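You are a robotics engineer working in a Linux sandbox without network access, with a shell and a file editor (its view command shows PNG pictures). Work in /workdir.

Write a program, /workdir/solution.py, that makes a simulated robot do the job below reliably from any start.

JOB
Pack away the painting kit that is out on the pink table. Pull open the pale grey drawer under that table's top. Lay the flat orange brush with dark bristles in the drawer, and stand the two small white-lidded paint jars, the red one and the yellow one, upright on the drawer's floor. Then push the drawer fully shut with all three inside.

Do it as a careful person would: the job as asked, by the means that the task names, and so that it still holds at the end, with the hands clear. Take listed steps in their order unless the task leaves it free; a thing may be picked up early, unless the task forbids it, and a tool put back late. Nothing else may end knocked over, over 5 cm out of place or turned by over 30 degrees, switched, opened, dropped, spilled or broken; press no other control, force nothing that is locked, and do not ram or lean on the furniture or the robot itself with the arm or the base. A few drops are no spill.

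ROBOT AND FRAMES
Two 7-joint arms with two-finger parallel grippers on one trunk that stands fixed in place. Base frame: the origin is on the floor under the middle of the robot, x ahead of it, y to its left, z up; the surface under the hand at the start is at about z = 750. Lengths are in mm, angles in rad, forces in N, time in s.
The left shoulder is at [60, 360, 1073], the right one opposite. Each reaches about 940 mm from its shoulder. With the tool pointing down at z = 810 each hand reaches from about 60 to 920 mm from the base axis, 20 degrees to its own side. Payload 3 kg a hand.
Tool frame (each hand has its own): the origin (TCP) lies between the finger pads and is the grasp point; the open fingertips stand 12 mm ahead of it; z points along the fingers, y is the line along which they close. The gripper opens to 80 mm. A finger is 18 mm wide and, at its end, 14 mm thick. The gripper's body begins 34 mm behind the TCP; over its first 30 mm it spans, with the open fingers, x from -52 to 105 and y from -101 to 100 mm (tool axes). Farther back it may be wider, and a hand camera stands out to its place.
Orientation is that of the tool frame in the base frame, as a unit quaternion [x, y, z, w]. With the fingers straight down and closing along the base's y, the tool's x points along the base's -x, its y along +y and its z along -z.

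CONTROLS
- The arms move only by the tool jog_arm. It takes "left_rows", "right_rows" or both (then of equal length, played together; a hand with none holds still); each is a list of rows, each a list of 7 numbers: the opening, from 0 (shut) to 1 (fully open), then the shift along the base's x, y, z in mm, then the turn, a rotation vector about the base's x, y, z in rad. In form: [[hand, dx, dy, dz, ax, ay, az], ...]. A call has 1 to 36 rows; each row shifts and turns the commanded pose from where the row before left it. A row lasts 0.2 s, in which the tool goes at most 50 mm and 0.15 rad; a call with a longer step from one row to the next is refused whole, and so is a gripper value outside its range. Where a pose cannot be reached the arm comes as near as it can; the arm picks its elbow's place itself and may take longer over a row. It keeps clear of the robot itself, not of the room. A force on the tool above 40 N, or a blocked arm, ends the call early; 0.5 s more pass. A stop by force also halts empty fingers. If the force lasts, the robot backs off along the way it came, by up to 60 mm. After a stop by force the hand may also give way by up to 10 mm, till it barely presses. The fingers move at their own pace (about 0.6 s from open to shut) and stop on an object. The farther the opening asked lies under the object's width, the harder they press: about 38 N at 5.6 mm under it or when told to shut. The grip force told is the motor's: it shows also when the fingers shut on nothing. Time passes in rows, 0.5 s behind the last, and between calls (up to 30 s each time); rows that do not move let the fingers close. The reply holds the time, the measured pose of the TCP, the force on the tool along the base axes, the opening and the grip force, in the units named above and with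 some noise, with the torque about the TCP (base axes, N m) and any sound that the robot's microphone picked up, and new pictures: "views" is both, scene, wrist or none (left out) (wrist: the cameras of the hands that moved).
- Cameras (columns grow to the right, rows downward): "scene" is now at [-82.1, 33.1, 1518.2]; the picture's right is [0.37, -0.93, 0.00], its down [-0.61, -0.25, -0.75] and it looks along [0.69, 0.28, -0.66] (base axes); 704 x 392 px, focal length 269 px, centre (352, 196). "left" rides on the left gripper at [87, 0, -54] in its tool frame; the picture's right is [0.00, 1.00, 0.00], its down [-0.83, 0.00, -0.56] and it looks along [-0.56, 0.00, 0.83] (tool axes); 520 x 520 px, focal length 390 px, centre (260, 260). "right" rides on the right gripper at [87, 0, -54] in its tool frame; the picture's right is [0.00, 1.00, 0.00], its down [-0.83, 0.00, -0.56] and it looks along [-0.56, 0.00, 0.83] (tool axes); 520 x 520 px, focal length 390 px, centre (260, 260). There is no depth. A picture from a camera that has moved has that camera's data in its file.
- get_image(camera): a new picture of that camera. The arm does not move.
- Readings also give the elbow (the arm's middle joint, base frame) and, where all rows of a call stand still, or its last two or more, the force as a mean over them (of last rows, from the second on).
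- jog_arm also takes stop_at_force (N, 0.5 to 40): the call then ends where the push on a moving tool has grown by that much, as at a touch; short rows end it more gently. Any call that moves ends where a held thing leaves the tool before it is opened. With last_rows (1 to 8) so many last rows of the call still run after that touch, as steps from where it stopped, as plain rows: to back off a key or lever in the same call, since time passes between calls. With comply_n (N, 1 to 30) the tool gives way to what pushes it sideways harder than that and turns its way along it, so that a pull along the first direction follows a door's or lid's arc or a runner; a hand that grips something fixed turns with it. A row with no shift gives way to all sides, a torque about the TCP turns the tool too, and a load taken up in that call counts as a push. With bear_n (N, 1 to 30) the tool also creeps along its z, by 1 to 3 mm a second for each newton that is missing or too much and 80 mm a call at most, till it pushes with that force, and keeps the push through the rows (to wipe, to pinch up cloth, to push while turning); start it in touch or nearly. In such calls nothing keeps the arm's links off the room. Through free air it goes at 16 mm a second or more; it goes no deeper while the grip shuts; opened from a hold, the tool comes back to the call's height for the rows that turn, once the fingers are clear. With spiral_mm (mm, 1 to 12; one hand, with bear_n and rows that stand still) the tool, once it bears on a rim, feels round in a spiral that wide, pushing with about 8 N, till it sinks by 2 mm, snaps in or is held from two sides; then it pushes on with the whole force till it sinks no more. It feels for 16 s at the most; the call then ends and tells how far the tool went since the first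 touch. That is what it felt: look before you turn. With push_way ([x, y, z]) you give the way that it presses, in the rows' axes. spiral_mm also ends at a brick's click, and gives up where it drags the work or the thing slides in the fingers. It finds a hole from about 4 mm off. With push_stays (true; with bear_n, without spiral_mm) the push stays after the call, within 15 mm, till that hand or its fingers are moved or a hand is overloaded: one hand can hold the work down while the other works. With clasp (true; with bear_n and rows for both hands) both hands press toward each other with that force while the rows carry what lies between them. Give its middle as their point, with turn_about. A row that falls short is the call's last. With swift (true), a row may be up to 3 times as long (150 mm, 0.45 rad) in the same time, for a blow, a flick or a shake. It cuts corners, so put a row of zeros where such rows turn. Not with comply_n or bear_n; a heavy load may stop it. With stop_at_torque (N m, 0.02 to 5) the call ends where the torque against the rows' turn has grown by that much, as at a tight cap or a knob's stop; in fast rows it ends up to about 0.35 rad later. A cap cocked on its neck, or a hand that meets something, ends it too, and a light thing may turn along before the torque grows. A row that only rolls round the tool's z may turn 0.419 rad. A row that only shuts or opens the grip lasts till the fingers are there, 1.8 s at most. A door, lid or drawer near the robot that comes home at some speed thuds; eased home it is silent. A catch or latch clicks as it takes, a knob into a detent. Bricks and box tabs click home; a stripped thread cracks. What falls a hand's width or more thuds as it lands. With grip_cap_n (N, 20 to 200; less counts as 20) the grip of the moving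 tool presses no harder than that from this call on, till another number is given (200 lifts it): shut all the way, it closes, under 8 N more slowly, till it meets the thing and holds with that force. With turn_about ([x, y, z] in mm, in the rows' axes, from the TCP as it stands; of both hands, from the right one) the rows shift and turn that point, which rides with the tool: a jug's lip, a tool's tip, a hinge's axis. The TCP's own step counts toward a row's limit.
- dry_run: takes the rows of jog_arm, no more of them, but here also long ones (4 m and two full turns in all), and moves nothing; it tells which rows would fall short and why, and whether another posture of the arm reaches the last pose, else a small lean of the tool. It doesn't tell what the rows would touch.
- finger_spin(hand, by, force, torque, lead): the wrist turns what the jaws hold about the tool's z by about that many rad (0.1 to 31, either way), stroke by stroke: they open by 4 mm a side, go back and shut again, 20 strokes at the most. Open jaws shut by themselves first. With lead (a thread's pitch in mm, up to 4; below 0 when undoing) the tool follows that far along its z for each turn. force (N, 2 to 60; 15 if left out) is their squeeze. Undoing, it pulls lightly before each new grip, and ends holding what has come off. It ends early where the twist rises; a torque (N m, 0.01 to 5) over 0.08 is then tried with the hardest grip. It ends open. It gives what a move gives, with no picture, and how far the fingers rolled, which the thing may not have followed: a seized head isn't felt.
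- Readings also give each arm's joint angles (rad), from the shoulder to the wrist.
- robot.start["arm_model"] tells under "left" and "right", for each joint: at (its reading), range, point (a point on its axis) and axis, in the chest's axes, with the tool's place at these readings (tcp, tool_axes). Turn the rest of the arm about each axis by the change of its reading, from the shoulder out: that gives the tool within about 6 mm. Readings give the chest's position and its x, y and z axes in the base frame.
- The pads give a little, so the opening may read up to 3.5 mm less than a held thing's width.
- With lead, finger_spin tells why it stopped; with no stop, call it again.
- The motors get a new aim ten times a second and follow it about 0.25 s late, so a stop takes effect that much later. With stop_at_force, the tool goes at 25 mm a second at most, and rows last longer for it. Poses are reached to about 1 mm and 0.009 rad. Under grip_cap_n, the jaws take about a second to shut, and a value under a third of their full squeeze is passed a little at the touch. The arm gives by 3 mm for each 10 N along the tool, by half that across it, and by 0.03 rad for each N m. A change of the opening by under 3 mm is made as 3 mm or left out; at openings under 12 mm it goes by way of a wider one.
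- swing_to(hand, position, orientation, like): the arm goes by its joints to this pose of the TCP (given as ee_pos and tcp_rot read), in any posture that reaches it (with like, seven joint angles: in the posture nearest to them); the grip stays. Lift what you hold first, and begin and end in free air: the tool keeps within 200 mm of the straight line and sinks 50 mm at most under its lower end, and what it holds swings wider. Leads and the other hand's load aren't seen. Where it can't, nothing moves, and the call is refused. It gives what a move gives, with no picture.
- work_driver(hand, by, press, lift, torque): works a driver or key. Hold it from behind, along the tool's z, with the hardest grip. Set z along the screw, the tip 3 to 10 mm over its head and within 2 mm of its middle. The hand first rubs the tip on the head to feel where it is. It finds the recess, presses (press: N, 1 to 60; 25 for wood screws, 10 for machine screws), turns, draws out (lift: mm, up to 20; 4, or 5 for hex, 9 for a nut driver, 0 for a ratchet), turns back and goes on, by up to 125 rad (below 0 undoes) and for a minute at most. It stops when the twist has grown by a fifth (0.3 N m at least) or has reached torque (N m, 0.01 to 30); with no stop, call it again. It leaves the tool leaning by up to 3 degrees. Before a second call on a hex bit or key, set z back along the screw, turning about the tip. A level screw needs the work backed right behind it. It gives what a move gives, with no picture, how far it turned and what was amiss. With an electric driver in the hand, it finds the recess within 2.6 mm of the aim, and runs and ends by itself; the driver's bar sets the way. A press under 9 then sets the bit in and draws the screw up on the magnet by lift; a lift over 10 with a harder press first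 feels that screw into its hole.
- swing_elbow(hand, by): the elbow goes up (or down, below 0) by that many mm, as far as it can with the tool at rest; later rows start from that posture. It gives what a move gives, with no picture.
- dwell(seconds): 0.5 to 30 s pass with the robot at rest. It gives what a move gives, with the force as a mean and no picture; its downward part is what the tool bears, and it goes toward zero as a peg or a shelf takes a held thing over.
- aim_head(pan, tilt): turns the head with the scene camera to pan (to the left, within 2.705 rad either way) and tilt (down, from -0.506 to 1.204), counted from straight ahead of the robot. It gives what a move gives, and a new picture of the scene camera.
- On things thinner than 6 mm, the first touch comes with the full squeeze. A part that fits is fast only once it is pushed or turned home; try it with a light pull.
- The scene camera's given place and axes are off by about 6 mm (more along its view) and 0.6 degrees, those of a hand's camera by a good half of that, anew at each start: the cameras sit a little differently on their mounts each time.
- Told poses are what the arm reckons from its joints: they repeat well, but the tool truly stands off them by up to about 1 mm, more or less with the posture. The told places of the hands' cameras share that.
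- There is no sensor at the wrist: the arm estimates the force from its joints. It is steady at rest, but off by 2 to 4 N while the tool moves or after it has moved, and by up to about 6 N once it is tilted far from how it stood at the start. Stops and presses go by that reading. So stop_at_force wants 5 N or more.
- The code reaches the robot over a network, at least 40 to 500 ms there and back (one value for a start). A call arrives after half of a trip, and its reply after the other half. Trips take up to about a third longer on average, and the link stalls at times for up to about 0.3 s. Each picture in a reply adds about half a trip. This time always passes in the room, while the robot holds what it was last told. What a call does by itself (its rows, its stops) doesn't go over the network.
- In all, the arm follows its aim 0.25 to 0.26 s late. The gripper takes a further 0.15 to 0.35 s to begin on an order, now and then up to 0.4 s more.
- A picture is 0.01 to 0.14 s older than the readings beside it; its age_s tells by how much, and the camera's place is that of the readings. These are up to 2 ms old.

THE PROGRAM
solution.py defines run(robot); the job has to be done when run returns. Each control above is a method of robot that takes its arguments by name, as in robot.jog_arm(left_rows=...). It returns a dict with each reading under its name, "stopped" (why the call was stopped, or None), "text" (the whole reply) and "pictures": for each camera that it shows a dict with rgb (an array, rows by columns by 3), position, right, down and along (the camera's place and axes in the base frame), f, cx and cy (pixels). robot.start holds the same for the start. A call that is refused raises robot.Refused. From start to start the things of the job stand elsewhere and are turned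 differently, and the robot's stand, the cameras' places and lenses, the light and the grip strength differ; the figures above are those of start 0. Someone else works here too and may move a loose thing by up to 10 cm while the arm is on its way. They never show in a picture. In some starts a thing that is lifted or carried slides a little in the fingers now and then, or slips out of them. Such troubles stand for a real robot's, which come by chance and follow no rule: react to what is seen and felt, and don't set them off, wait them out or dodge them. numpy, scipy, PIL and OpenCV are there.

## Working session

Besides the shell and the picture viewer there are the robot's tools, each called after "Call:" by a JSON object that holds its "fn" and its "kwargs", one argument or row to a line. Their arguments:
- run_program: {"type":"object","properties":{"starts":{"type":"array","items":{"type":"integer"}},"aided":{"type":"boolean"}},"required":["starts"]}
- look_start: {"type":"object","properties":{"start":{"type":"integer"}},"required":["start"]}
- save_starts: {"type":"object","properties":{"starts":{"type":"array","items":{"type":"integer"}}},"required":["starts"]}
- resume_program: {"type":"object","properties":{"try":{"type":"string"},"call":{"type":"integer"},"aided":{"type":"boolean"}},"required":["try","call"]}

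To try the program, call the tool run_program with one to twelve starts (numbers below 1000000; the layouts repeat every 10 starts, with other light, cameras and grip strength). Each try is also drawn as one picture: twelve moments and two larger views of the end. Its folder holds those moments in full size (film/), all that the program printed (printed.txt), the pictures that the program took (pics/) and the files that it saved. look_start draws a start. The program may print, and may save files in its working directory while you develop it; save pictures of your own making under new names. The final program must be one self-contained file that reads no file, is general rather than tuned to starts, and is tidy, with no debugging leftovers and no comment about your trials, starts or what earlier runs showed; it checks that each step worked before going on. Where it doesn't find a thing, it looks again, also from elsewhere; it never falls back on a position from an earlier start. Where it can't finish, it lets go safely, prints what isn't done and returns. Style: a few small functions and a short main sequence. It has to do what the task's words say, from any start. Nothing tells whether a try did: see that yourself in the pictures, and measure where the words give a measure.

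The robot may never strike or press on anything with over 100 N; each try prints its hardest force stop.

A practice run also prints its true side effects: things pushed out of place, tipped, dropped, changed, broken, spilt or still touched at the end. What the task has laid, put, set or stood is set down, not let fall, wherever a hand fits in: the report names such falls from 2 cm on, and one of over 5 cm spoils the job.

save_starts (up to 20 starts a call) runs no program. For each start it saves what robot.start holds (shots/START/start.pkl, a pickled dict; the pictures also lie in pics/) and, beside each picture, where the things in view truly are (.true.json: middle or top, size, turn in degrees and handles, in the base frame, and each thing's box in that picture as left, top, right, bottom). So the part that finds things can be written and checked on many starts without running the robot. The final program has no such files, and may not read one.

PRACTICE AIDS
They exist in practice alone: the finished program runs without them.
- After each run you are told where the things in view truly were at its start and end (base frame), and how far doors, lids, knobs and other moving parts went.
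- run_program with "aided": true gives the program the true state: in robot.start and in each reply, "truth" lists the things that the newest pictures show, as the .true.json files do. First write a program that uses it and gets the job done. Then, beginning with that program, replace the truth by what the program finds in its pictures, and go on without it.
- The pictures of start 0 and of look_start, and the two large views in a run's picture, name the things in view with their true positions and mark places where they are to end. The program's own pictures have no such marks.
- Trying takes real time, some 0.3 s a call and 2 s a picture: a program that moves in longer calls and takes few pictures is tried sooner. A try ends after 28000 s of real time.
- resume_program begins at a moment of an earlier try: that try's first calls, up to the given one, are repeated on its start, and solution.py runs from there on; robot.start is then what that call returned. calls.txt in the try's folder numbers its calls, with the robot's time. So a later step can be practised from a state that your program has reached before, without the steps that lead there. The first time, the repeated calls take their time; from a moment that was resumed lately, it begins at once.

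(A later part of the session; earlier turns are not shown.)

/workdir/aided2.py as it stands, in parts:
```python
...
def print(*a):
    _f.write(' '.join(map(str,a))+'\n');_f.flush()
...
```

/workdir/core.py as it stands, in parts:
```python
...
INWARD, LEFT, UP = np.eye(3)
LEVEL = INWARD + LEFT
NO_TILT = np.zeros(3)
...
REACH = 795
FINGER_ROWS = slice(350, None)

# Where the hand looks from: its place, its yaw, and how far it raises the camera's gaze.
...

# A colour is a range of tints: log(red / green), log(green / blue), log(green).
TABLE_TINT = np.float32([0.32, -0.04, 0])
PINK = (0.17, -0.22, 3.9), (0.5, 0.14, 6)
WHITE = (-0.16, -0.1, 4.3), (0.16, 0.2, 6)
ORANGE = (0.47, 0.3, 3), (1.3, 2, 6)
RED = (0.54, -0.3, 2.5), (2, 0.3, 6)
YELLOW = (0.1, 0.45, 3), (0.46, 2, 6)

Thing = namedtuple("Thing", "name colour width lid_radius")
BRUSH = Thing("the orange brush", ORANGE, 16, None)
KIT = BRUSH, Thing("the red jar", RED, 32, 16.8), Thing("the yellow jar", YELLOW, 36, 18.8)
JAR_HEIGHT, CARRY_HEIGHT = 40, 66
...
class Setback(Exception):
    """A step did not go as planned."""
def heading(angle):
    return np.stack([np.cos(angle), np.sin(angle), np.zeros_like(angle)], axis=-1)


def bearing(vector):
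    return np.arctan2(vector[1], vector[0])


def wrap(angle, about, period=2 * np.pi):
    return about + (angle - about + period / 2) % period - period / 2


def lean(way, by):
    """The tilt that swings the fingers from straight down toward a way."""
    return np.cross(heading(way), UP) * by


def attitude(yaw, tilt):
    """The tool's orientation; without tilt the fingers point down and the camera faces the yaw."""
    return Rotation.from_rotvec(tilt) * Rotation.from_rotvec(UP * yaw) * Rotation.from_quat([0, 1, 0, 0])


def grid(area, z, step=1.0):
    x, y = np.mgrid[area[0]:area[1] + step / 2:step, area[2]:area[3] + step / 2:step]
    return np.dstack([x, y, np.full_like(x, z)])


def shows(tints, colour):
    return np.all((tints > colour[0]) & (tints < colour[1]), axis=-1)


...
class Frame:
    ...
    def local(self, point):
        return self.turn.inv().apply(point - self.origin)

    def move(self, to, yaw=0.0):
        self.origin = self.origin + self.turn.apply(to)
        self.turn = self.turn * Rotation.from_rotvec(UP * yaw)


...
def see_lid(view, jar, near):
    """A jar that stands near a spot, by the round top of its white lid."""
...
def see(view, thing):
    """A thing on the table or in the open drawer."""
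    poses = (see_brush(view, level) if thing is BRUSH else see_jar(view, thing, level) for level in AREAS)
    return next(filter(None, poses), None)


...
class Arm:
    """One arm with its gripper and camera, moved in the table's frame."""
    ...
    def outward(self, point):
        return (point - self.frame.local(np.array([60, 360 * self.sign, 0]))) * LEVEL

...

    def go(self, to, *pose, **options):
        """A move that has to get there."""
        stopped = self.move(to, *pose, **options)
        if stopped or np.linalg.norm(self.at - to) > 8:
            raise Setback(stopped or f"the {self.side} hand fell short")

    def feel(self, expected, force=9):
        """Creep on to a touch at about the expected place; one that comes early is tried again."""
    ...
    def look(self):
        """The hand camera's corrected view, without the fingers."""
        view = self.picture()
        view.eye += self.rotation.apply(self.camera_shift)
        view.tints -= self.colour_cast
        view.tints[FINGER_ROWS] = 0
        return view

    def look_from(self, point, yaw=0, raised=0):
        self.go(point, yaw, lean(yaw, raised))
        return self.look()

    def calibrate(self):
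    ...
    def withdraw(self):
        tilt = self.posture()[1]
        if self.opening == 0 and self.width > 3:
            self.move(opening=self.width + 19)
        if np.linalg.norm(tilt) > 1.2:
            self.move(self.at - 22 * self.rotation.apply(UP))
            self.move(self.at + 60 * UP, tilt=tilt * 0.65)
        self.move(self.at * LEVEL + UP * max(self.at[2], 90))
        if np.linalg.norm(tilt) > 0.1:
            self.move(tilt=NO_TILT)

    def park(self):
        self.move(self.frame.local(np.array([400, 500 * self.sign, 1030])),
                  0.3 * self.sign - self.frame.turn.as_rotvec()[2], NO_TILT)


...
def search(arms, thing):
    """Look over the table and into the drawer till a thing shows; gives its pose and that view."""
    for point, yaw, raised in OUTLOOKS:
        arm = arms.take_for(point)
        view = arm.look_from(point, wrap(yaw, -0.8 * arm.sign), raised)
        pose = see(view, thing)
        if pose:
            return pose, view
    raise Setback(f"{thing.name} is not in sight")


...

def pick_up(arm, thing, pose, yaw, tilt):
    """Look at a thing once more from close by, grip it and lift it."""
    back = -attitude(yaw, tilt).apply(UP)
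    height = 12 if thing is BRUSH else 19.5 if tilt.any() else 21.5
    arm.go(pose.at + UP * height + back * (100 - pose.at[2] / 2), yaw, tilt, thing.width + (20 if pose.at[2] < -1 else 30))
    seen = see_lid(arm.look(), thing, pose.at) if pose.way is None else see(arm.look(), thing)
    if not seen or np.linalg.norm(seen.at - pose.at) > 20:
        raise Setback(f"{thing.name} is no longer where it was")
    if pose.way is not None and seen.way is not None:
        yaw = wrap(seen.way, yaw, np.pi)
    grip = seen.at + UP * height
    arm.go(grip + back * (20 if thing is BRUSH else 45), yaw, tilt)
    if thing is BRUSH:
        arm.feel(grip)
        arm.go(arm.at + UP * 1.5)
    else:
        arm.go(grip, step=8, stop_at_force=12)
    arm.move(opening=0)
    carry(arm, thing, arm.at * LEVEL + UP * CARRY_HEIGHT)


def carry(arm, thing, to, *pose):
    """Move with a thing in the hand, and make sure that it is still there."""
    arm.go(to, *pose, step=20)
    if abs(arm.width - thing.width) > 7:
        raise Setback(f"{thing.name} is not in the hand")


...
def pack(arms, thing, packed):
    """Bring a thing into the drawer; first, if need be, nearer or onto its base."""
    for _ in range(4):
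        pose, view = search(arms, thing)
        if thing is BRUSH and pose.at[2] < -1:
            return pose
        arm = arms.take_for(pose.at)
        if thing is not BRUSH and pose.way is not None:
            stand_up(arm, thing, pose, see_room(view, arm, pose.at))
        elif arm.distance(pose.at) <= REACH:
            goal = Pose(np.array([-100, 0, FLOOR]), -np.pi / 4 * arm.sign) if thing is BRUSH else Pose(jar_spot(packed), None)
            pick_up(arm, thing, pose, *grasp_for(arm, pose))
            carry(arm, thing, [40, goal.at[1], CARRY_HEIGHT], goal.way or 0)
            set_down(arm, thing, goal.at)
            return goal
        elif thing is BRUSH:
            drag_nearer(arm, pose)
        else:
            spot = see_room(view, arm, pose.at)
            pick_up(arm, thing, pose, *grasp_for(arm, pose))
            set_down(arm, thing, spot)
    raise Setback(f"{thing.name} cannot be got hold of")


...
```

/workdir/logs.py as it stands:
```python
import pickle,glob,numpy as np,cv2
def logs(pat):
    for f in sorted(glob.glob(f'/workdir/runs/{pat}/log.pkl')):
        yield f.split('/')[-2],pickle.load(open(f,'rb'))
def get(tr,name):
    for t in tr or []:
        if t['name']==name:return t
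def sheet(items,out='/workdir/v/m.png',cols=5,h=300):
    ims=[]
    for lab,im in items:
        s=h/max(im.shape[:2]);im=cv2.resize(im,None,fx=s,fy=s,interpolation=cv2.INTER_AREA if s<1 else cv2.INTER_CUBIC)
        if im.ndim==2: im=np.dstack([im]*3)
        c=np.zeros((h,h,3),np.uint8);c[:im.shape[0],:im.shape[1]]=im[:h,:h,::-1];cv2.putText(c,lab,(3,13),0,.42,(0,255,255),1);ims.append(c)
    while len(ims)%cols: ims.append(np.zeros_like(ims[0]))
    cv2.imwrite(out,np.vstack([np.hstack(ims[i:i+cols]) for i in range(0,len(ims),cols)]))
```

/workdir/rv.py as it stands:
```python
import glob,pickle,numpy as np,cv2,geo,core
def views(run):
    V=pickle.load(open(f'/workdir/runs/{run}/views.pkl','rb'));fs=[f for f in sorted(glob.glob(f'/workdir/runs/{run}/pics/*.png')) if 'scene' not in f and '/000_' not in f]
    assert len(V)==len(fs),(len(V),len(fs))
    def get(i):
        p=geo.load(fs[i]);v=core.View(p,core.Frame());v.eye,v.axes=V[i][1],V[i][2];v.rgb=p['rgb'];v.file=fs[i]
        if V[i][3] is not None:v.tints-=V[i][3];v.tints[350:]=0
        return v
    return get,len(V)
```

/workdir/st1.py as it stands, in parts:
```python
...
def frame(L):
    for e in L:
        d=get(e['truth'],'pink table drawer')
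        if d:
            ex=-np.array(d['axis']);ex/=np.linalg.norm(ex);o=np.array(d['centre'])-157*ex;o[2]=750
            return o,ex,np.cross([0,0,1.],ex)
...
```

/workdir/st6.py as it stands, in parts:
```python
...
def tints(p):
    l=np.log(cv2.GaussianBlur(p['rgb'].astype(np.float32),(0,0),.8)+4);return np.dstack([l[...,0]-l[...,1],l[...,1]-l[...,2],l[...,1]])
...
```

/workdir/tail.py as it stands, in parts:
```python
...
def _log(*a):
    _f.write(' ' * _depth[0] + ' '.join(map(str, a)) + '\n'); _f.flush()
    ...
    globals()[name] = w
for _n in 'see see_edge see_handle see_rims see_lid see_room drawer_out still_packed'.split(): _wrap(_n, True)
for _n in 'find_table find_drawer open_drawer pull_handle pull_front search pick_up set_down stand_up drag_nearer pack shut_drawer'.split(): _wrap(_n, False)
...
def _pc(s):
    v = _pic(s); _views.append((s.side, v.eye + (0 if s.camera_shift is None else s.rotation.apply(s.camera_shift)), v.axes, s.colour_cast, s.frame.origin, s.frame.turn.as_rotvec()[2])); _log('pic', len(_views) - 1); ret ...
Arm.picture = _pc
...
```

View /workdir/v/m.png

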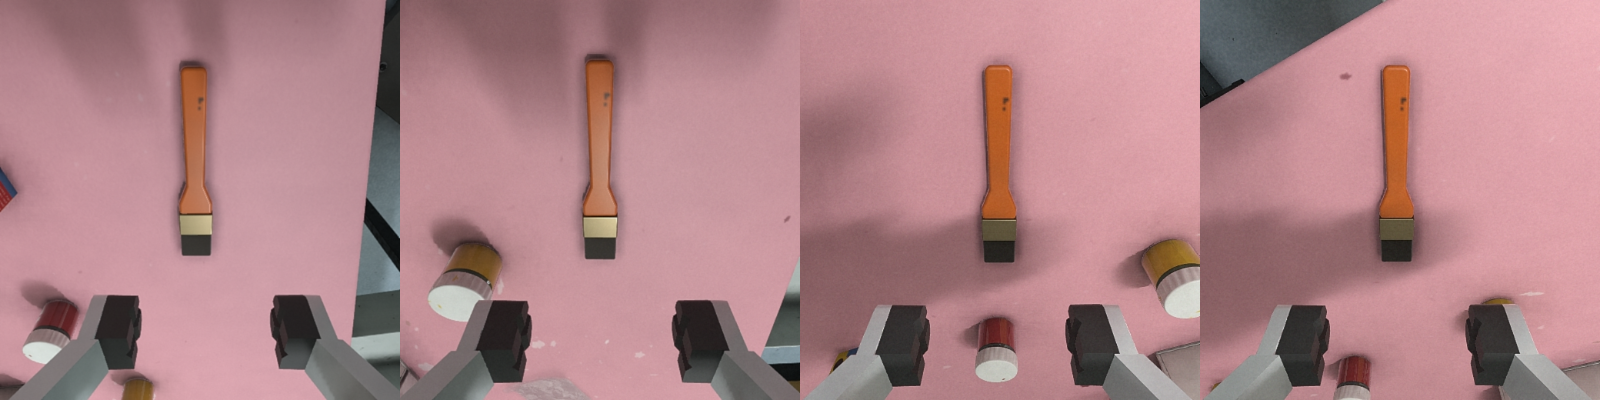

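```bash
cd /workdir
python3 - <<'E'
import rv,numpy as np,cv2,core
np.set_printoptions(precision=2,suppress=True,linewidth=200)
for run,i,at,way in (('013_start25',8,(105,-368),1.34),('013_start28',7,(137.8,-174.4),1.48),('013_start27',7,(116.8,-182.1),-0.47)):
    get,n=rv.views(run);v=get(i)
    a=core.heading(np.array(way));b=core.heading(np.array(way+np.pi/2))
    P=np.array([*at,5])+np.arange(-65,75,10)[:,None,None]*a+np.arange(-12,13,3)[None,:,None]*b
    t=v.at(P)
    print(run)
    for k in range(len(P)): print(-65+10*k,t[k,:,0],t[k,:,1],t[k,4,2].round(2))
E
```

```text
013_start25
-65 [0.32 0.34 0.34 0.34 0.35 0.34 0.32 0.32 0.32] [-0.04 -0.04 -0.04 -0.03 -0.04 -0.04 -0.03 -0.03 -0.04] 4.65
-55 [0.39 0.63 0.63 0.63 0.63 0.36 0.33 0.31 0.31] [ 0.01  0.62  0.61  0.63  0.59 -0.02 -0.04 -0.04 -0.04] 4.48
-45 [0.35 0.6  0.6  0.56 0.45 0.35 0.31 0.3  0.3 ] [-0.01  0.57  0.54  0.46  0.29 -0.02 -0.04 -0.03 -0.04] 4.35
-35 [0.34 0.58 0.57 0.56 0.55 0.33 0.3  0.3  0.29] [-0.03  0.5   0.45  0.44  0.42 -0.03 -0.04 -0.03 -0.04] 4.68
-25 [0.32 0.57 0.53 0.52 0.48 0.32 0.3  0.3  0.29] [-0.03  0.49  0.4   0.38  0.33 -0.02 -0.04 -0.04 -0.04] 4.77
-15 [0.32 0.58 0.5  0.49 0.45 0.32 0.29 0.29 0.29] [-0.04  0.48  0.36  0.33  0.27 -0.03 -0.04 -0.03 -0.03] 4.83
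-5 [0.32 0.57 0.47 0.45 0.45 0.31 0.3  0.29 0.29] [-0.04  0.45  0.31  0.3   0.29 -0.03 -0.04 -0.04 -0.04] 4.8
5 [0.32 0.58 0.47 0.45 0.42 0.31 0.3  0.29 0.29] [-0.04  0.42  0.31  0.29  0.26 -0.03 -0.05 -0.04 -0.04] 4.87
15 [0.55 0.5  0.47 0.45 0.44 0.51 0.31 0.29 0.28] [ 0.19  0.36  0.33  0.29  0.28  0.31 -0.03 -0.04 -0.03] 4.84
25 [0.53 0.5  0.5  0.47 0.46 0.43 0.46 0.29 0.29] [ 0.4   0.38  0.35  0.33  0.3   0.27  0.26 -0.04 -0.04] 4.82
35 [0.1  0.1  0.1  0.1  0.1  0.1  0.1  0.28 0.28] [ 0.29  0.27  0.27  0.26  0.26  0.25  0.24 -0.03 -0.04] 5.21
45 [0.1  0.1  0.1  0.1  0.1  0.1  0.1  0.27 0.28] [ 0.28  0.28  0.28  0.27  0.26  0.26  0.25 -0.02 -0.04] 5.18
55 [0.07 0.07 0.08 0.07 0.08 0.07 0.1  0.29 0.29] [ 0.09  0.09  0.08  0.09  0.09  0.09  0.06 -0.05 -0.04] 4.02
65 [0.08 0.06 0.06 0.06 0.06 0.07 0.08 0.28 0.29] [ 0.07  0.07  0.08  0.07  0.08  0.08  0.07 -0.04 -0.04] 4.08
013_start28
-65 [0.33 0.32 0.33 0.32 0.35 0.35 0.35 0.34 0.34] [-0.05 -0.04 -0.04 -0.03 -0.04 -0.04 -0.03 -0.03 -0.03] 4.69
-55 [0.32 0.48 0.6  0.59 0.61 0.59 0.35 0.34 0.32] [-0.04  0.21  0.54  0.53  0.51  0.51 -0.04 -0.04 -0.03] 4.5
-45 [0.31 0.45 0.54 0.54 0.5  0.53 0.32 0.31 0.3 ] [-0.03  0.15  0.45  0.44  0.37  0.43 -0.04 -0.04 -0.04] 4.65
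-35 [0.3  0.43 0.49 0.48 0.46 0.54 0.29 0.29 0.29] [-0.03  0.09  0.35  0.34  0.31  0.43 -0.04 -0.04 -0.03] 4.79
-25 [0.3  0.37 0.45 0.42 0.39 0.52 0.29 0.29 0.28] [-0.04  0.05  0.31  0.27  0.25  0.35 -0.04 -0.04 -0.03] 4.87
-15 [0.29 0.33 0.41 0.38 0.36 0.54 0.28 0.28 0.28] [-0.03  0.03  0.27  0.24  0.22  0.32 -0.04 -0.03 -0.03] 4.93
-5 [0.29 0.33 0.39 0.36 0.33 0.54 0.28 0.27 0.28] [-0.04  0.02  0.26  0.22  0.21  0.32 -0.04 -0.03 -0.03] 4.94
5 [0.28 0.33 0.41 0.37 0.34 0.51 0.27 0.28 0.28] [-0.03  0.01  0.27  0.23  0.21  0.25 -0.03 -0.03 -0.03] 4.94
15 [0.29 0.65 0.41 0.38 0.37 0.37 0.39 0.27 0.28] [-0.02  0.52  0.27  0.25  0.23  0.22  0.02 -0.03 -0.03] 4.93
25 [0.6  0.46 0.44 0.42 0.39 0.37 0.36 0.34 0.27] [ 0.5   0.33  0.32  0.29  0.26  0.24  0.22  0.02 -0.03] 4.89
35 [0.09 0.1  0.09 0.07 0.06 0.06 0.06 0.16 0.27] [ 0.24  0.24  0.24  0.23  0.22  0.19  0.17  0.07 -0.03] 5.27
45 [0.1  0.1  0.09 0.09 0.1  0.1  0.09 0.21 0.27] [ 0.27  0.27  0.27  0.26  0.26  0.25  0.25  0.12 -0.04] 5.18
55 [0.09 0.07 0.06 0.07 0.06 0.07 0.06 0.23 0.27] [ 0.06  0.08  0.08  0.1   0.1   0.09  0.1  -0.02 -0.03] 3.99
65 [0.08 0.06 0.06 0.07 0.05 0.05 0.06 0.25 0.27] [ 0.07  0.08  0.09  0.07  0.07  0.08  0.08 -0.03 -0.03] 4.04
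013_start27
-65 [0.31 0.31 0.31 0.31 0.32 0.31 0.31 0.31 0.31] [-0.04 -0.04 -0.03 -0.04 -0.04 -0.04 -0.03 -0.04 -0.04] 5.04
-55 [0.31 0.33 0.64 0.66 0.66 0.66 0.62 0.34 0.32] [-0.04 -0.05  0.58  0.85  0.85  0.82  0.61 -0.05 -0.04] 4.58
-45 [0.32 0.33 0.62 0.66 0.66 0.67 0.65 0.34 0.32] [-0.05 -0.05  0.58  0.83  0.81  0.85  0.7  -0.05 -0.04] 4.61
-35 [0.31 0.33 0.6  0.66 0.67 0.66 0.63 0.35 0.32] [-0.04 -0.05  0.48  0.86  0.9   0.83  0.62 -0.05 -0.03] 4.58
-25 [0.33 0.34 0.59 0.66 0.67 0.66 0.6  0.34 0.33] [-0.05 -0.06  0.44  0.81  0.83  0.83  0.46 -0.05 -0.05] 4.56
-15 [0.32 0.33 0.55 0.66 0.66 0.67 0.56 0.34 0.33] [-0.04 -0.04  0.34  0.81  0.8   0.81  0.33 -0.05 -0.04] 4.56
-5 [0.33 0.35 0.53 0.63 0.64 0.64 0.49 0.34 0.32] [-0.05 -0.05  0.3   0.75  0.76  0.77  0.21 -0.04 -0.04] 4.56
5 [0.33 0.34 0.53 0.63 0.62 0.62 0.45 0.35 0.34] [-0.05 -0.04  0.25  0.7   0.73  0.75  0.13 -0.05 -0.04] 4.57
15 [0.33 0.37 0.65 0.63 0.62 0.64 0.65 0.37 0.34] [-0.05 -0.04  0.64  0.73  0.71  0.74  0.63 -0.06 -0.04] 4.6
25 [0.42 0.66 0.66 0.67 0.66 0.65 0.66 0.65 0.35] [-0.03  0.75  0.79  0.8   0.77  0.75  0.76  0.71 -0.04] 4.56
35 [0.32 0.45 0.5  0.49 0.46 0.49 0.47 0.45 0.33] [ 0.03  0.56  0.54  0.5   0.58  0.53  0.56  0.53 -0.03] 4.06
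45 [0.27 0.11 0.12 0.11 0.12 0.12 0.11 0.1  0.32] [ 0.09  0.31  0.32  0.32  0.31  0.33  0.31  0.31 -0.01] 4.46
55 [0.3  0.07 0.09 0.11 0.07 0.06 0.13 0.11 0.33] [-0.02  0.2   0.25  0.22  0.22  0.28  0.18  0.18 -0.02] 3.49
65 [0.3  0.12 0.07 0.05 0.07 0.09 0.09 0.08 0.32] [-0.02  0.06  0.09  0.1   0.11  0.06  0.1   0.09 -0.02] 3.66
```

```bash
cd /workdir && cat ev2.py | head -50; python3 - <<'E'
import rv,numpy as np,cv2,core,glob,re
np.set_printoptions(precision=2,suppress=True,linewidth=200)
for d in sorted(glob.glob('runs/01[23]_*')):
    run=d[5:];get,n=rv.views(run)
    out={}
    for i in range(n):
        v=get(i)
        if v.eye[2]<200: continue
        for name,at in(('red',(260,-255)),('yel',(238,-103))):
            P=core.grid((at[0]-35,at[0]+10,at[1]-25,at[1]+25),14);t=v.at(P).reshape(-1,3)
            h=np.arctan2(t[:,1],t[:,0]);s=np.hypot(t[:,0],t[:,1])
            m=core.shows(t,core.RED if name=='red' else core.YELLOW)
            if m.sum()>200: out.setdefault(name,[]).append(np.c_[h,s][m])
        t=v.at(core.grid((0,200,-450,100),5)).reshape(-1,3);m=core.shows(t,core.ORANGE)
        if m.sum()>600: out.setdefault('ora',[]).append(np.c_[np.arctan2(t[:,1],t[:,0]),np.hypot(t[:,0],t[:,1])][m])
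    print(run,*[f"{k} h{np.percentile(np.vstack(a)[:,0],[3,50,97])} s{np.percentile(np.vstack(a)[:,1],[50])}" for k,a in sorted(out.items())])
E
```

```text
from ev1 import *
import collections,time
names={'orange flat brush':KIT[0],'red paint jar':KIT[1],'yellow paint jar':KIT[2]}
S=collections.defaultdict(list);T0=time.time();N=0
for n,L in logs('00[678]*'):
    F=mkframe(L);c=cal([e for e in L if e['tag']=='cal'][0],F);tr={}
    for k,e in enumerate(L):
        for t in e['truth'] or []:tr[t['name']]=t
        if e.get('side')!='right' or e['tag'] not in('survey','brush','jar','brush_laid','jar_stood','packed','refind','open'):continue
        v=view(e,F,c)
        for nm,th in names.items():
            t=tr[nm];p=F.local(np.array(t['centre']));vis=get(e['truth'],nm) is not None
            if th is BRUSH:w=np.radians(t['yaw'])-F.turn.as_rotvec()[2];p=p-10*heading(w)
            r=see(v,th);N+=1
            key=(e['tag'],nm[:3],'T' if p[2]>0 else 'D')
            if r is None:S[key].append(None if vis else 'x');continue
            err=(r.at-p)[:2]
            if t['tilt']>45:print('LYING',n,k,r,p,t)
            if np.linalg.norm(err)>6 or (th is not BRUSH and (r.way is None)!=(t['tilt']<20)):print('BAD',n,k,key,r,p,t['tilt'],vis)
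            S[key].append(np.r_[err,np.degrees(wrap(r.way-w,0)) if th is BRUSH else 0])
print((time.time()-T0)/N)
for k in sorted(S):
    a=np.array([x for x in S[k] if isinstance(x,np.ndarray)])
    if len(a) or any(x is None for x in S[k]):print(k,'found',len(a),'missed',sum(x is None for x in S[k]),*((a.mean(0),a.std(0),abs(a).max(0)) if len(a) else ()))
012_start0 ora h[0.48 0.78 0.87] s[0.92] red h[-0.05 -0.    0.24] s[0.78] yel h[0.94 1.19 1.27] s[0.86]
012_start2 ora h[0.49 0.76 0.89] s[0.88] red h[-0.08 -0.02  0.08] s[0.81] yel h[0.98 1.21 1.3 ] s[0.86]
013_start21 ora h[0.52 0.81 0.87] s[0.9] red h[-0.08 -0.01  0.23] s[0.78] yel h[0.97 1.18 1.27] s[0.85]
013_start23 ora h[0.51 0.81 0.9 ] s[0.94] red h[-0.08 -0.01  0.24] s[0.75] yel h[0.93 1.15 1.26] s[0.81]
013_start24 ora h[0.52 0.79 0.89] s[0.89] red h[-0.08 -0.    0.24] s[0.76] yel h[0.98 1.21 1.29] s[0.87]
013_start25 ora h[0.49 0.77 0.84] s[0.91] red h[-0.07 -0.01  0.2 ] s[0.74] yel h[0.97 1.18 1.28] s[0.82]
013_start26 red h[-0.11 -0.02  0.2 ] s[0.75] yel h[0.99 1.23 1.29] s[0.88]
013_start27 ora h[0.53 0.84 0.89] s[0.94] red h[-0.08 -0.    0.21] s[0.76] yel h[0.96 1.19 1.28] s[0.86]
013_start28 ora h[0.49 0.8  0.89] s[0.96] red h[-0.08 -0.02  0.19] s[0.78] yel h[0.94 1.18 1.27] s[0.85]
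013_start29 ora h[0.48 0.79 0.85] s[0.89] red h[-0.06 -0.01  0.21] s[0.75] yel h[0.96 1.18 1.28] s[0.79]
```

```bash
cd /workdir && cp core.py core_v013.py && python3 - <<'E'
s=open('core.py').read()
def rep(a,b):
    global s
    assert s.count(a)==1,(s.count(a),a)
    s=s.replace(a,b)
rep('''# A colour is a range of tints: log(red / green), log(green / blue), log(green).
TABLE_TINT = np.float32([0.32, -0.04, 0])
PINK = (0.17, -0.22, 3.9), (0.5, 0.14, 6)
WHITE = (-0.16, -0.1, 4.3), (0.16, 0.2, 6)
ORANGE = (0.47, 0.3, 3), (1.3, 2, 6)
RED = (0.54, -0.3, 2.5), (2, 0.3, 6)
YELLOW = (0.1, 0.45, 3), (0.46, 2, 6)
''','''# A tint is log(red / green), log(green / blue) and log(green): the first two give hue and strength.
Colour = namedtuple("Colour", "hue strength darkest")
TABLE_TINT = np.float32([0.32, -0.04, 0])
PINK = Colour((-0.7, 0.38), (0.19, 0.52), 3.9)
WHITE = Colour((-4, 4), (0, 0.19), 4.3)
ORANGE = Colour((0.42, 1.0), (0.25, 3), 3)
RED = Colour((-0.35, 0.35), (0.54, 3), 2.5)
YELLOW = Colour((1.02, 1.5), (0.5, 3), 3)
''')
rep('''    return np.all((tints > colour[0]) & (tints < colour[1]), axis=-1)
''','''    hue, strength = np.arctan2(tints[..., 1], tints[..., 0]), np.hypot(tints[..., 1], tints[..., 0])
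    return (hue == hue.clip(*colour.hue)) & (strength == strength.clip(*colour.strength)) & (tints[..., 2] > colour.darkest)
''')
rep('''FINGER_ROWS = slice(350, None)
''','')
rep('''        view.tints[FINGER_ROWS] = 0
''','''        view.tints[350:, abs(np.arange(520) - 260) >= 1.9 * self.width] = 0
''')
rep('''    def go(self, to, *pose, **options):
        """A move that has to get there."""
        stopped = self.move(to, *pose, **options)
        if stopped or np.linalg.norm(self.at - to) > 8:
            raise Setback(stopped or f"the {self.side} hand fell short")
''','''    def go(self, to, *pose, within=8, **options):
        """A move that has to get there."""
        stopped = self.move(to, *pose, **options)
        if stopped or np.linalg.norm(self.at - to) > within:
            raise Setback(stopped or f"the {self.side} hand fell short")

    def swing(self, to, yaw, tilt):
        """Go through free air by the joints, which keeps the elbow on top in wide turns."""
        out = self.outward(to)
        upright = [-self.sign * bearing(self.frame.turn.apply(out)), 0, 0, 1.8, 0, 0.8, self.sign * (yaw - bearing(out))]
        try:
            self.reading = self.robot.swing_to(hand=self.side, position=self.frame.base(to).tolist(), like=upright,
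                                               orientation=(self.frame.turn * attitude(yaw, tilt)).as_quat().tolist())
        except self.robot.Refused:
            self.move(to, yaw, tilt)
''')
rep('''    def move(self, to, yaw=0.0):
        self.origin = self.origin + self.turn.apply(to)
''','''    def base(self, point):
        return self.origin + self.turn.apply(point)

    def move(self, to, yaw=0.0):
        self.origin = self.base(to)
''')
rep('''    def look_from(self, point, yaw=0, raised=0):
        self.go(point, yaw, lean(yaw, raised))
        return self.look()
''','''    def look_from(self, point):
        self.go(point, 0, NO_TILT, within=50)
        return self.look()
''')
rep('''UP * max(self.at[2], 90))''','''UP * max(self.at[2], 100))''')
rep('''        self.move(self.frame.local(np.array([400, 500 * self.sign, 1030])),
                  0.3 * self.sign - self.frame.turn.as_rotvec()[2], NO_TILT)
''','''        aside = self.frame.local(np.array([400, 500 * self.sign, 1030]))
        self.swing(aside, bearing(self.outward(aside)), NO_TILT)
''')
rep('''        view = arm.look_from(point, wrap(yaw, -0.8 * arm.sign), raised)
''','''        arm.swing(point, wrap(yaw, bearing(arm.outward(point)) - 0.8 * arm.sign), lean(yaw, raised))
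        view = arm.look()
''')
a=s.index('def pick_up(');b=s.index('def carry(')
s=s[:a]+'''def track(view, thing, pose):
    """A thing's pose, seen anew from close by. The old one holds while its spot is not bare."""
    seen = see_lid(view, thing, pose.at) if pose.way is None else see(view, thing)
    if np.linalg.norm(seen.at - pose.at) > 20 if seen else shows(view.at(pose.at[None, None]), PINK).all():
        raise Setback(f"{thing.name} is no longer where it was")
    return seen or pose


def pick_up(arm, thing, pose, yaw, tilt):
    """Come down on a thing, looking at it on the way, grip it and lift it."""
    back = -attitude(yaw, tilt).apply(UP)
    height = UP * (12 if thing is BRUSH else 19.5 if tilt.any() else 21.5)
    arm.swing(pose.at + height + back * 200, yaw, tilt)
    for distance in (110, 45):
        arm.go(pose.at + height + back * distance, yaw, tilt, thing.width + (20 if pose.at[2] < -1 else 30))
        pose = track(arm.look(), thing, pose)
        yaw = yaw if pose.way is None else wrap(pose.way, yaw, np.pi)
    arm.go(pose.at + height + back * (10 if thing is BRUSH else 0), yaw, tilt, step=8, stop_at_force=12)
    if thing is BRUSH:
        arm.feel(pose.at + height)
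        arm.go(arm.at + UP * 1.5)
    arm.move(opening=0)
    carry(arm, thing, arm.at * LEVEL + UP * CARRY_HEIGHT)


'''+s[b:]
rep('''[40, goal.at[1], CARRY_HEIGHT]''','''[35, 60 * arm.sign, CARRY_HEIGHT]''')
open('core.py','w').write(s)
t=open('tail.py').read()
t+='''_swing = Arm.swing
def _sw(s, to, *a):
    _swing(s, to, *a); R = s.reading; h = s.side
    _log(f"t={R['t']} {h[0]} SWING at={s.at} err={s.at - to} w={s.width} q={np.round(R[h + '_joint angles'], 2).tolist()} ez={R[h + '_elbow'][2]:.0f}", R.get('stopped') or '')
Arm.swing = _sw
'''
t=t.replace("see see_edge","see track see_edge").replace("_views.append((s.side,","_views.append((s.width,")
open('tail.py','w').write(t)
r=open('rv.py').read()
r=r.replace("v.tints[350:]=0","v.tints[350:,abs(np.arange(520)-260)>=(0 if isinstance(V[i][0],str) else 1.9*V[i][0])]=0")
open('rv.py','w').write(r)
E
sed -n 1,40p ev1.py; python3 ev1.py | tail -20; python3 ev2.py | tail -32
```

```text
import sys,time
from logs import *
from st1 import frame
import core as C
from core import *
np.set_printoptions(precision=1,suppress=True,linewidth=200)
def mkframe(L):
    o,ex,ey=frame(L);F=Frame();F.move(o-UP*750,bearing(ex));return F
def cal(e,F):
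    v=View(e['pic'],F);rays=see_pads(v)
    if rays is None:return None
    R=F.turn.inv()*Rotation.from_matrix(e['R']);rays=R.inv().apply(rays)
    d=np.linalg.lstsq((rays*[[1],[-1]]).T,PAD_TIP-PAD_HEEL,rcond=None)[0]
    eye=PAD_TIP-rays[0]*d[0]
    cast=(np.median(v.tints[shows(v.tints,PINK)],0)-TABLE_TINT)*[1,1,0]
    return eye-[87,0,-54],np.float32(cast)
def view(e,F,c):
    v=View(e['pic'],F)
    if e.get('side')=='right':
        v.eye=v.eye+(F.turn.inv()*Rotation.from_matrix(e['R'])).apply(c[0]);v.tints-=c[1];v.tints[350:]=0
    return v
if __name__=='__main__':
  for n,L in logs('00[678]*'):
    F=mkframe(L);E=lambda t:[e for e in L if e['tag']==t]
    c=cal(E('cal')[0],F)
    s=n[-9:]+' cal %s'%(c[0] if c else None)
    if not c:print(s);continue
    for t,sl in(('scene',6),('front',2),('cal',2)):
        r=see_edge(view(E(t)[0],F,c),sl);s+=f' {t} '+(f'{r[0][:2]} {np.degrees(r[1]):.1f}' if r else 'None')
    for t,x in(('front',0),('cal',0),('open',-210),('packed',-210),('shut',0)):
        if E(t):
            r=see_handle(view(E(t)[0],F,c),x,0);s+=f' {t[0]}{r if r is None else r[:2]}'
    s+=' rim %.1f'%see_rims(view(E('open')[0],F,c))
    print(s)
06_start0 cal [-1.   0.   5.8] scene [ -2.7 165.8] 0.6 front [  1.8 169.7] -0.5 cal [ 2.3 94. ] -0.4 f[-1.3  6.5] c[-0.4  6.3] o[-208.6    6.1] p[-208.4    6.3] s[-0.5  6. ] rim -0.5
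06_start3 cal [ 0.2 -2.2 -1.9] scene [  2.1 172.7] 0.1 front [  4.  167.4] -0.4 cal [ 3.2 99.3] -0.5 f[1.4 4.2] c[0.8 4.3] o[-208.4    1.1] p[-207.6   -1.2] s[0.6 5.5] rim -2.5
06_start6 cal [ 1.9 -1.5 -7.4] scene [ 11.3 181.7] -0.0 front [  3.  167.7] 0.3 cal [ 3.5 99.3] 0.1 f[2.4 7.1] c[1.7 5.7] o[-206.5    4.6] rim -3.5
07_start1 cal [ 2.3 -1.8 -0.7] scene [ -7.6 178.3] 0.2 front [  0.7 169.5] 0.0 cal [ 1.6 94.1] 0.1 f[-0.7  6.6] c[0.1 6. ] o[-209.2    4.1] p[-207.3    4.4] s[-0.3  7.6] rim -1.5
7_start10 cal [0.4 0.6 0.3] scene [ -6.6 171.4] 0.6 front [  1.6 168.7] 0.2 cal [ 2. 97.] 0.1 f[0.6 8. ] c[0.5 6.2] o[-207.7    4.9] p[-205.9    5.3] s[0.5 7. ] rim -2.5
7_start12 cal [-2.2  1.2 -2. ] scene [ -8.9 173.8] 0.0 front [  3.2 169.4] 0.1 cal [ 3.3 99.2] 0.1 f[1.8 8.5] c[1.7 5.9] o[-206.     6.4] p[-206.     5.8] s[1.6 9.1] rim -2.5
7_start16 cal [-2.1 -0.2  2.8] scene [  1.8 184.4] -0.7 front [  6.5 172.4] -0.7 cal [ 4.2 95. ] -0.6 f[2.6 7.1] c[1.6 7.1] o[-207.     6.3] p[-207.     7.2] s[2.  7.7] rim -0.5
07_start2 cal [1.2 3.9 3.5] scene [ -6.8 162.9] 0.3 front [  1.3 170.1] 0.5 cal [ 2.7 97.2] 0.4 f[ 0.6 11.7] c[1.6 6.7] o[-207.     6.5] p[-207.1    6.4] s[ 0.8 11. ] rim -1.5
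07_start4 cal [-0.8  4.8  3.7] scene [ -6.1 166.9] 0.3 front [  4.7 170.6] -0.4 cal [ 2.9 98.9] -0.2 f[2.1 6.3] c[0.9 6.9] o[-206.     5.8] p[-206.5    5.7] s[2.  7.3] rim -0.5
07_start5 cal [-0.4 -0.1 -0.2] scene [-16.8 158.9] 0.9 front [  4.2 169.1] -0.2 cal [ 3.5 95.9] -0.2 f[2.1 6.1] c[1.5 6. ] o[-207.     4.2] p[-206.8    3.7] s[1.5 7.7] rim -2.5
07_start7 cal [ 3.2 -0.5 -3.4] scene [ -2.  156.5] 0.1 front [  2.7 167.6] -0.2 cal [ 2.4 98.7] -0.3 f[0.4 6. ] c[0.1 5.3] o[-207.9    4.5] p[-207.9    4.5] s[1.1 4.9] rim -2.5
07_start8 cal [ 0.4  2.5 -1.4] scene [-21.  176.3] -0.0 front [  2.8 169. ] -0.1 cal [ 2.5 99.7] -0.1 f[0.8 5.5] c[0.6 6.3] o[-207.3    5.8] rim -1.5
07_start9 cal [ 4.  -0.6 -5. ] scene [  0.8 171.2] -0.0 front [  2.4 168.9] 0.2 cal [ 2.6 99.8] -0.0 f[1.2 6.5] c[1.  6.1] o[-207.3    5. ] p[-206.4    5.1] s[2.1 5.8] rim -2.5
08_start0 cal [-1.   0.1  6. ] scene [ -2.6 166.2] 0.7 front [  1.8 169.6] -0.5 cal [ 2.1 92.4] -0.4 f[-1.4  7.6] c[-0.4  6.1] o[-208.9    6. ] p[-208.3    6.1] s[-0.9  6.3] rim -1.5
08_start6 cal [ 2.  -1.6 -7.3] scene [ 11.9 181.7] -0.1 front [  3.  167.3] 0.2 cal [ 3.3 99.2] 0.0 f[1.7 7.3] c[1.6 5.2] o[-206.9    4.8] p[-206.7    4.9] s[1.8 7.1] rim -3.5
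08_start8 cal [ 0.4  2.6 -1.5] scene [-18.7 175.3] -0.2 front [  3.9 169.6] -0.2 cal [  2.9 100.2] -0.1 f[1.8 6.2] c[0.6 6. ] o[-207.4    5.5] p[-207.     5.5] s[1.3 7.7] rim -1.5
LYING 006_start6 19 Pose(at=array([  86., -207.,   -0.]), way=np.float64(-2.443460952792061)) [  83.5 -209.3   17. ] {'name': 'red paint jar', 'centre': [446.0, -477.0, 767.0], 'size': [32.0, 32.0, 37.0], 'yaw': -98.0, 'tilt': 85, 'foot_top_z': [745.0, 789.0]}
LYING 007_start8 24 Pose(at=array([ 134.2, -263.5,    0. ]), way=np.float64(1.919862177193762)) [ 137. -262.   17.] {'name': 'red paint jar', 'centre': [757.0, -125.0, 767.0], 'size': [32.0, 32.0, 37.0], 'yaw': -137.0, 'tilt': 87, 'foot_top_z': [746.0, 788.0]}
LYING 007_start8 25 Pose(at=array([ 131.1, -266. ,   -0. ]), way=np.float64(1.8325957145940457)) [ 137. -262.   17.] {'name': 'red paint jar', 'centre': [757.0, -125.0, 767.0], 'size': [32.0, 32.0, 37.0], 'yaw': -137.0, 'tilt': 87, 'foot_top_z': [746.0, 788.0]}
BAD 007_start8 25 ('jar', 'red', 'T') Pose(at=array([ 131.1, -266. ,   -0. ]), way=np.float64(1.8325957145940457)) [ 137. -262.   17.] 87 True
0.024665377934773764
('brush', 'ora', 'T') found 7 missed 3 [-1.5  0.6 -0.2] [3.7 1.  0.3] [9.1 1.9 0.6]
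('brush', 'red', 'T') found 0 missed 10
('brush', 'yel', 'T') found 0 missed 10
('brush_laid', 'ora', 'D') found 10 missed 0 [ 0.6  0.9 -0.2] [0.8 1.1 0.4] [1.6 2.9 0.9]
('brush_laid', 'red', 'T') found 0 missed 10
('brush_laid', 'yel', 'T') found 0 missed 10
('jar', 'ora', 'D') found 0 missed 35
('jar', 'red', 'D') found 0 missed 6
('jar', 'red', 'T') found 2 missed 27 [-1.7 -0.8  0. ] [4.2 3.1 0. ] [5.9 4.  0. ]
('jar', 'yel', 'T') found 0 missed 35
('jar_stood', 'ora', 'D') found 19 missed 12 [0.  0.2 0. ] [1.3 1.1 0.4] [2.6 2.6 1. ]
('jar_stood', 'red', 'D') found 0 missed 20
('jar_stood', 'red', 'T') found 0 missed 11
('jar_stood', 'yel', 'D') found 0 missed 5
('jar_stood', 'yel', 'T') found 0 missed 26
('open', 'ora', 'T') found 0 missed 16
('open', 'red', 'T') found 0 missed 15
('open', 'yel', 'T') found 0 missed 16
('packed', 'ora', 'D') found 14 missed 0 [ 0.3  0.1 -0.2] [1.4 1.2 0.5] [2.6 2.1 1.1]
('packed', 'red', 'D') found 0 missed 14
('packed', 'yel', 'D') found 0 missed 14
('refind', 'ora', 'D') found 0 missed 2
('refind', 'red', 'T') found 1 missed 1 [-2.8 -1.5  0. ] [0. 0. 0.] [2.8 1.5 0. ]
('refind', 'yel', 'T') found 0 missed 2
('survey', 'ora', 'T') found 19 missed 13 [-0.2 -0.8  0. ] [1.5 1.8 0.5] [3.1 3.1 1.1]
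('survey', 'red', 'T') found 0 missed 32
('survey', 'yel', 'T') found 0 missed 32
```

```bash
cd /workdir && cat > ev4.py <<'E'
import sys,rv,numpy as np,core,glob,importlib
old=importlib.import_module(sys.argv[2] if len(sys.argv)>2 else 'core_v013')
np.set_printoptions(precision=1,suppress=True,linewidth=200)
same=0
for d in sorted(glob.glob('runs/'+sys.argv[1]+'*')):
    get,n=rv.views(d[5:])
    for i in range(5,n):
        v=get(i)
        for k in range(3):
            a,b=old.see(v,old.KIT[k]),core.see(v,core.KIT[k])
            if a is None and b is None: continue
            if a and b and np.linalg.norm(a.at-b.at)<2.5 and (a.way is None)==(b.way is None) and (a.way is None or abs(core.wrap(a.way-b.way,0))<0.05): same+=1;continue
            print(d[5:],i,core.KIT[k].name[4:7],v.eye,'old',a and (a.at,a.way),'new',b and (b.at,b.way))
print(same)
E
python3 ev4.py '01[23]' | cut -c1-200
```

```text
012_start0 7 yel [-88.4   2.  143.5] old (array([180.9, -82.3,   0. ]), np.float64(1.658062789394613)) new None
012_start0 22 ora [-297.3    0.5  138.1] old (array([-99.5,  -1.5, -87. ]), np.float64(-0.801991674478051)) new None
012_start0 22 yel [-297.3    0.5  138.1] old None new (array([-106. ,   38.7,  -87. ]), np.float64(-3.141592653589793))
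013_start21 7 yel [-87.6  -1.8 143.2] old (array([186.8, -80.4,   0. ]), np.float64(1.5707963267948966)) new None
013_start23 14 red [-86.6   0.4 144.2] old None new (array([ 52.6, -29.2,   0. ]), None)
013_start25 8 ora [  86.  -456.9  168. ] old None new (array([ 108.3, -372.1,    0. ]), np.float64(1.3502994677062454))
013_start25 11 ora [  85.9 -456.4  166.8] old None new (array([ 108.1, -372.1,    0. ]), np.float64(1.3527945700770847))
013_start25 14 ora [  88.3 -457.4  167.1] old None new (array([ 108.4, -372.1,    0. ]), np.float64(1.3510121940875464))
013_start25 17 ora [  86.3 -455.4  168.5] old None new (array([ 108.6, -372.1,    0. ]), np.float64(1.348788275080946))
013_start25 20 ora [  87.2 -458.1  165.9] old None new (array([ 108.5, -372.1,    0. ]), np.float64(1.3504897826591191))
013_start26 7 yel [185.7 -14.  164.5] old (array([ 237.3, -103.9,    0. ]), None) new None
013_start26 15 yel [-297.8    0.9  142. ] old None new (array([-98. , -24.9, -87. ]), np.float64(1.5707963267948966))
013_start27 17 yel [-87.2   0.6 144.1] old (array([186.6, -86.8,   0. ]), np.float64(1.4835298641951802)) new (array([186., -84.,   0.]), np.float64(1.5707963267948966))
013_start27 22 ora [-295.7    1.5  137.3] old (array([-96.8,  -1.2, -87. ]), np.float64(0.7858377437587649)) new None
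013_start27 22 yel [-295.7    1.5  137.3] old (array([-101. ,  -27.3,  -87. ]), np.float64(2.7052603405912103)) new (array([-100.8,  -28.3,  -87. ]), np.float64(2.617993877991494))
013_start28 6 ora [-156.1 -130.6  244.9] old (array([ 137.8, -174.4,    0. ]), np.float64(1.4753274991332261)) new (array([ 136.5, -189.4,    0. ]), np.float64(-1.6520199757565994))
013_start28 7 ora [ 131.1 -259.1  159.7] old None new (array([ 140.1, -176.3,    0. ]), np.float64(1.475418785189682))
013_start28 9 ora [ 131.4 -258.6  160.6] old None new (array([ 140.4, -175.7,    0. ]), np.float64(1.4738110297824265))
013_start28 11 ora [ 131.8 -259.2  160.4] old None new (array([ 140.1, -176.4,    0. ]), np.float64(1.4758837583931625))
013_start28 13 ora [ 132.  -257.4  160. ] old None new (array([ 140.1, -176.2,    0. ]), np.float64(1.4743480595363634))
013_start28 15 ora [ 132.2 -259.3  160.2] old None new (array([ 140.3, -176.3,    0. ]), np.float64(1.475708875822573))
013_start29 18 yel [-88.2  -1.  151.2] old (array([-15. ,  -8.3, -87. ]), np.float64(-0.08726646259971638)) new (array([-16.9,  -3.7, -87. ]), np.float64(-0.43633231299858233))
161
```

```bash
cd /workdir && cat > vm.py <<'E'
import sys,rv,numpy as np,cv2,core
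def ortho(run,i,area,z,k=2):
    get,n=rv.views(run);v=get(i)
    P=core.grid(area,z);t=v.at(P)
    seen=(P-v.eye)@v.axes.T;px=np.float32(v.centre+v.f*seen[...,:2]/np.maximum(seen[...,2:],1))
    im=cv2.remap(v.rgb,px,None,cv2.INTER_LINEAR);m=np.zeros_like(im)
    for c,col in((core.PINK,(90,50,60)),(core.WHITE,(255,255,255)),(core.ORANGE,(255,128,0)),(core.RED,(255,0,0)),(core.YELLOW,(255,255,0))): m[core.shows(t,c)]=col
    return cv2.resize(np.vstack([im[::-1,::-1],m[::-1,::-1]]),None,fx=k,fy=k,interpolation=cv2.INTER_NEAREST)
def show(ims): cv2.imwrite('v/m.png',np.hstack(ims)[...,::-1])
E
python3 - <<'E'
from vm import *
show([ortho('013_start28',6,(60,260,-270,-70),5),ortho('012_start0',22,(-200,0,-100,100),-82),ortho('013_start27',22,(-200,0,-100,100),-82),ortho('013_start27',17,(100,300,-200,0),14)])
E
```

```text
(no output)
```

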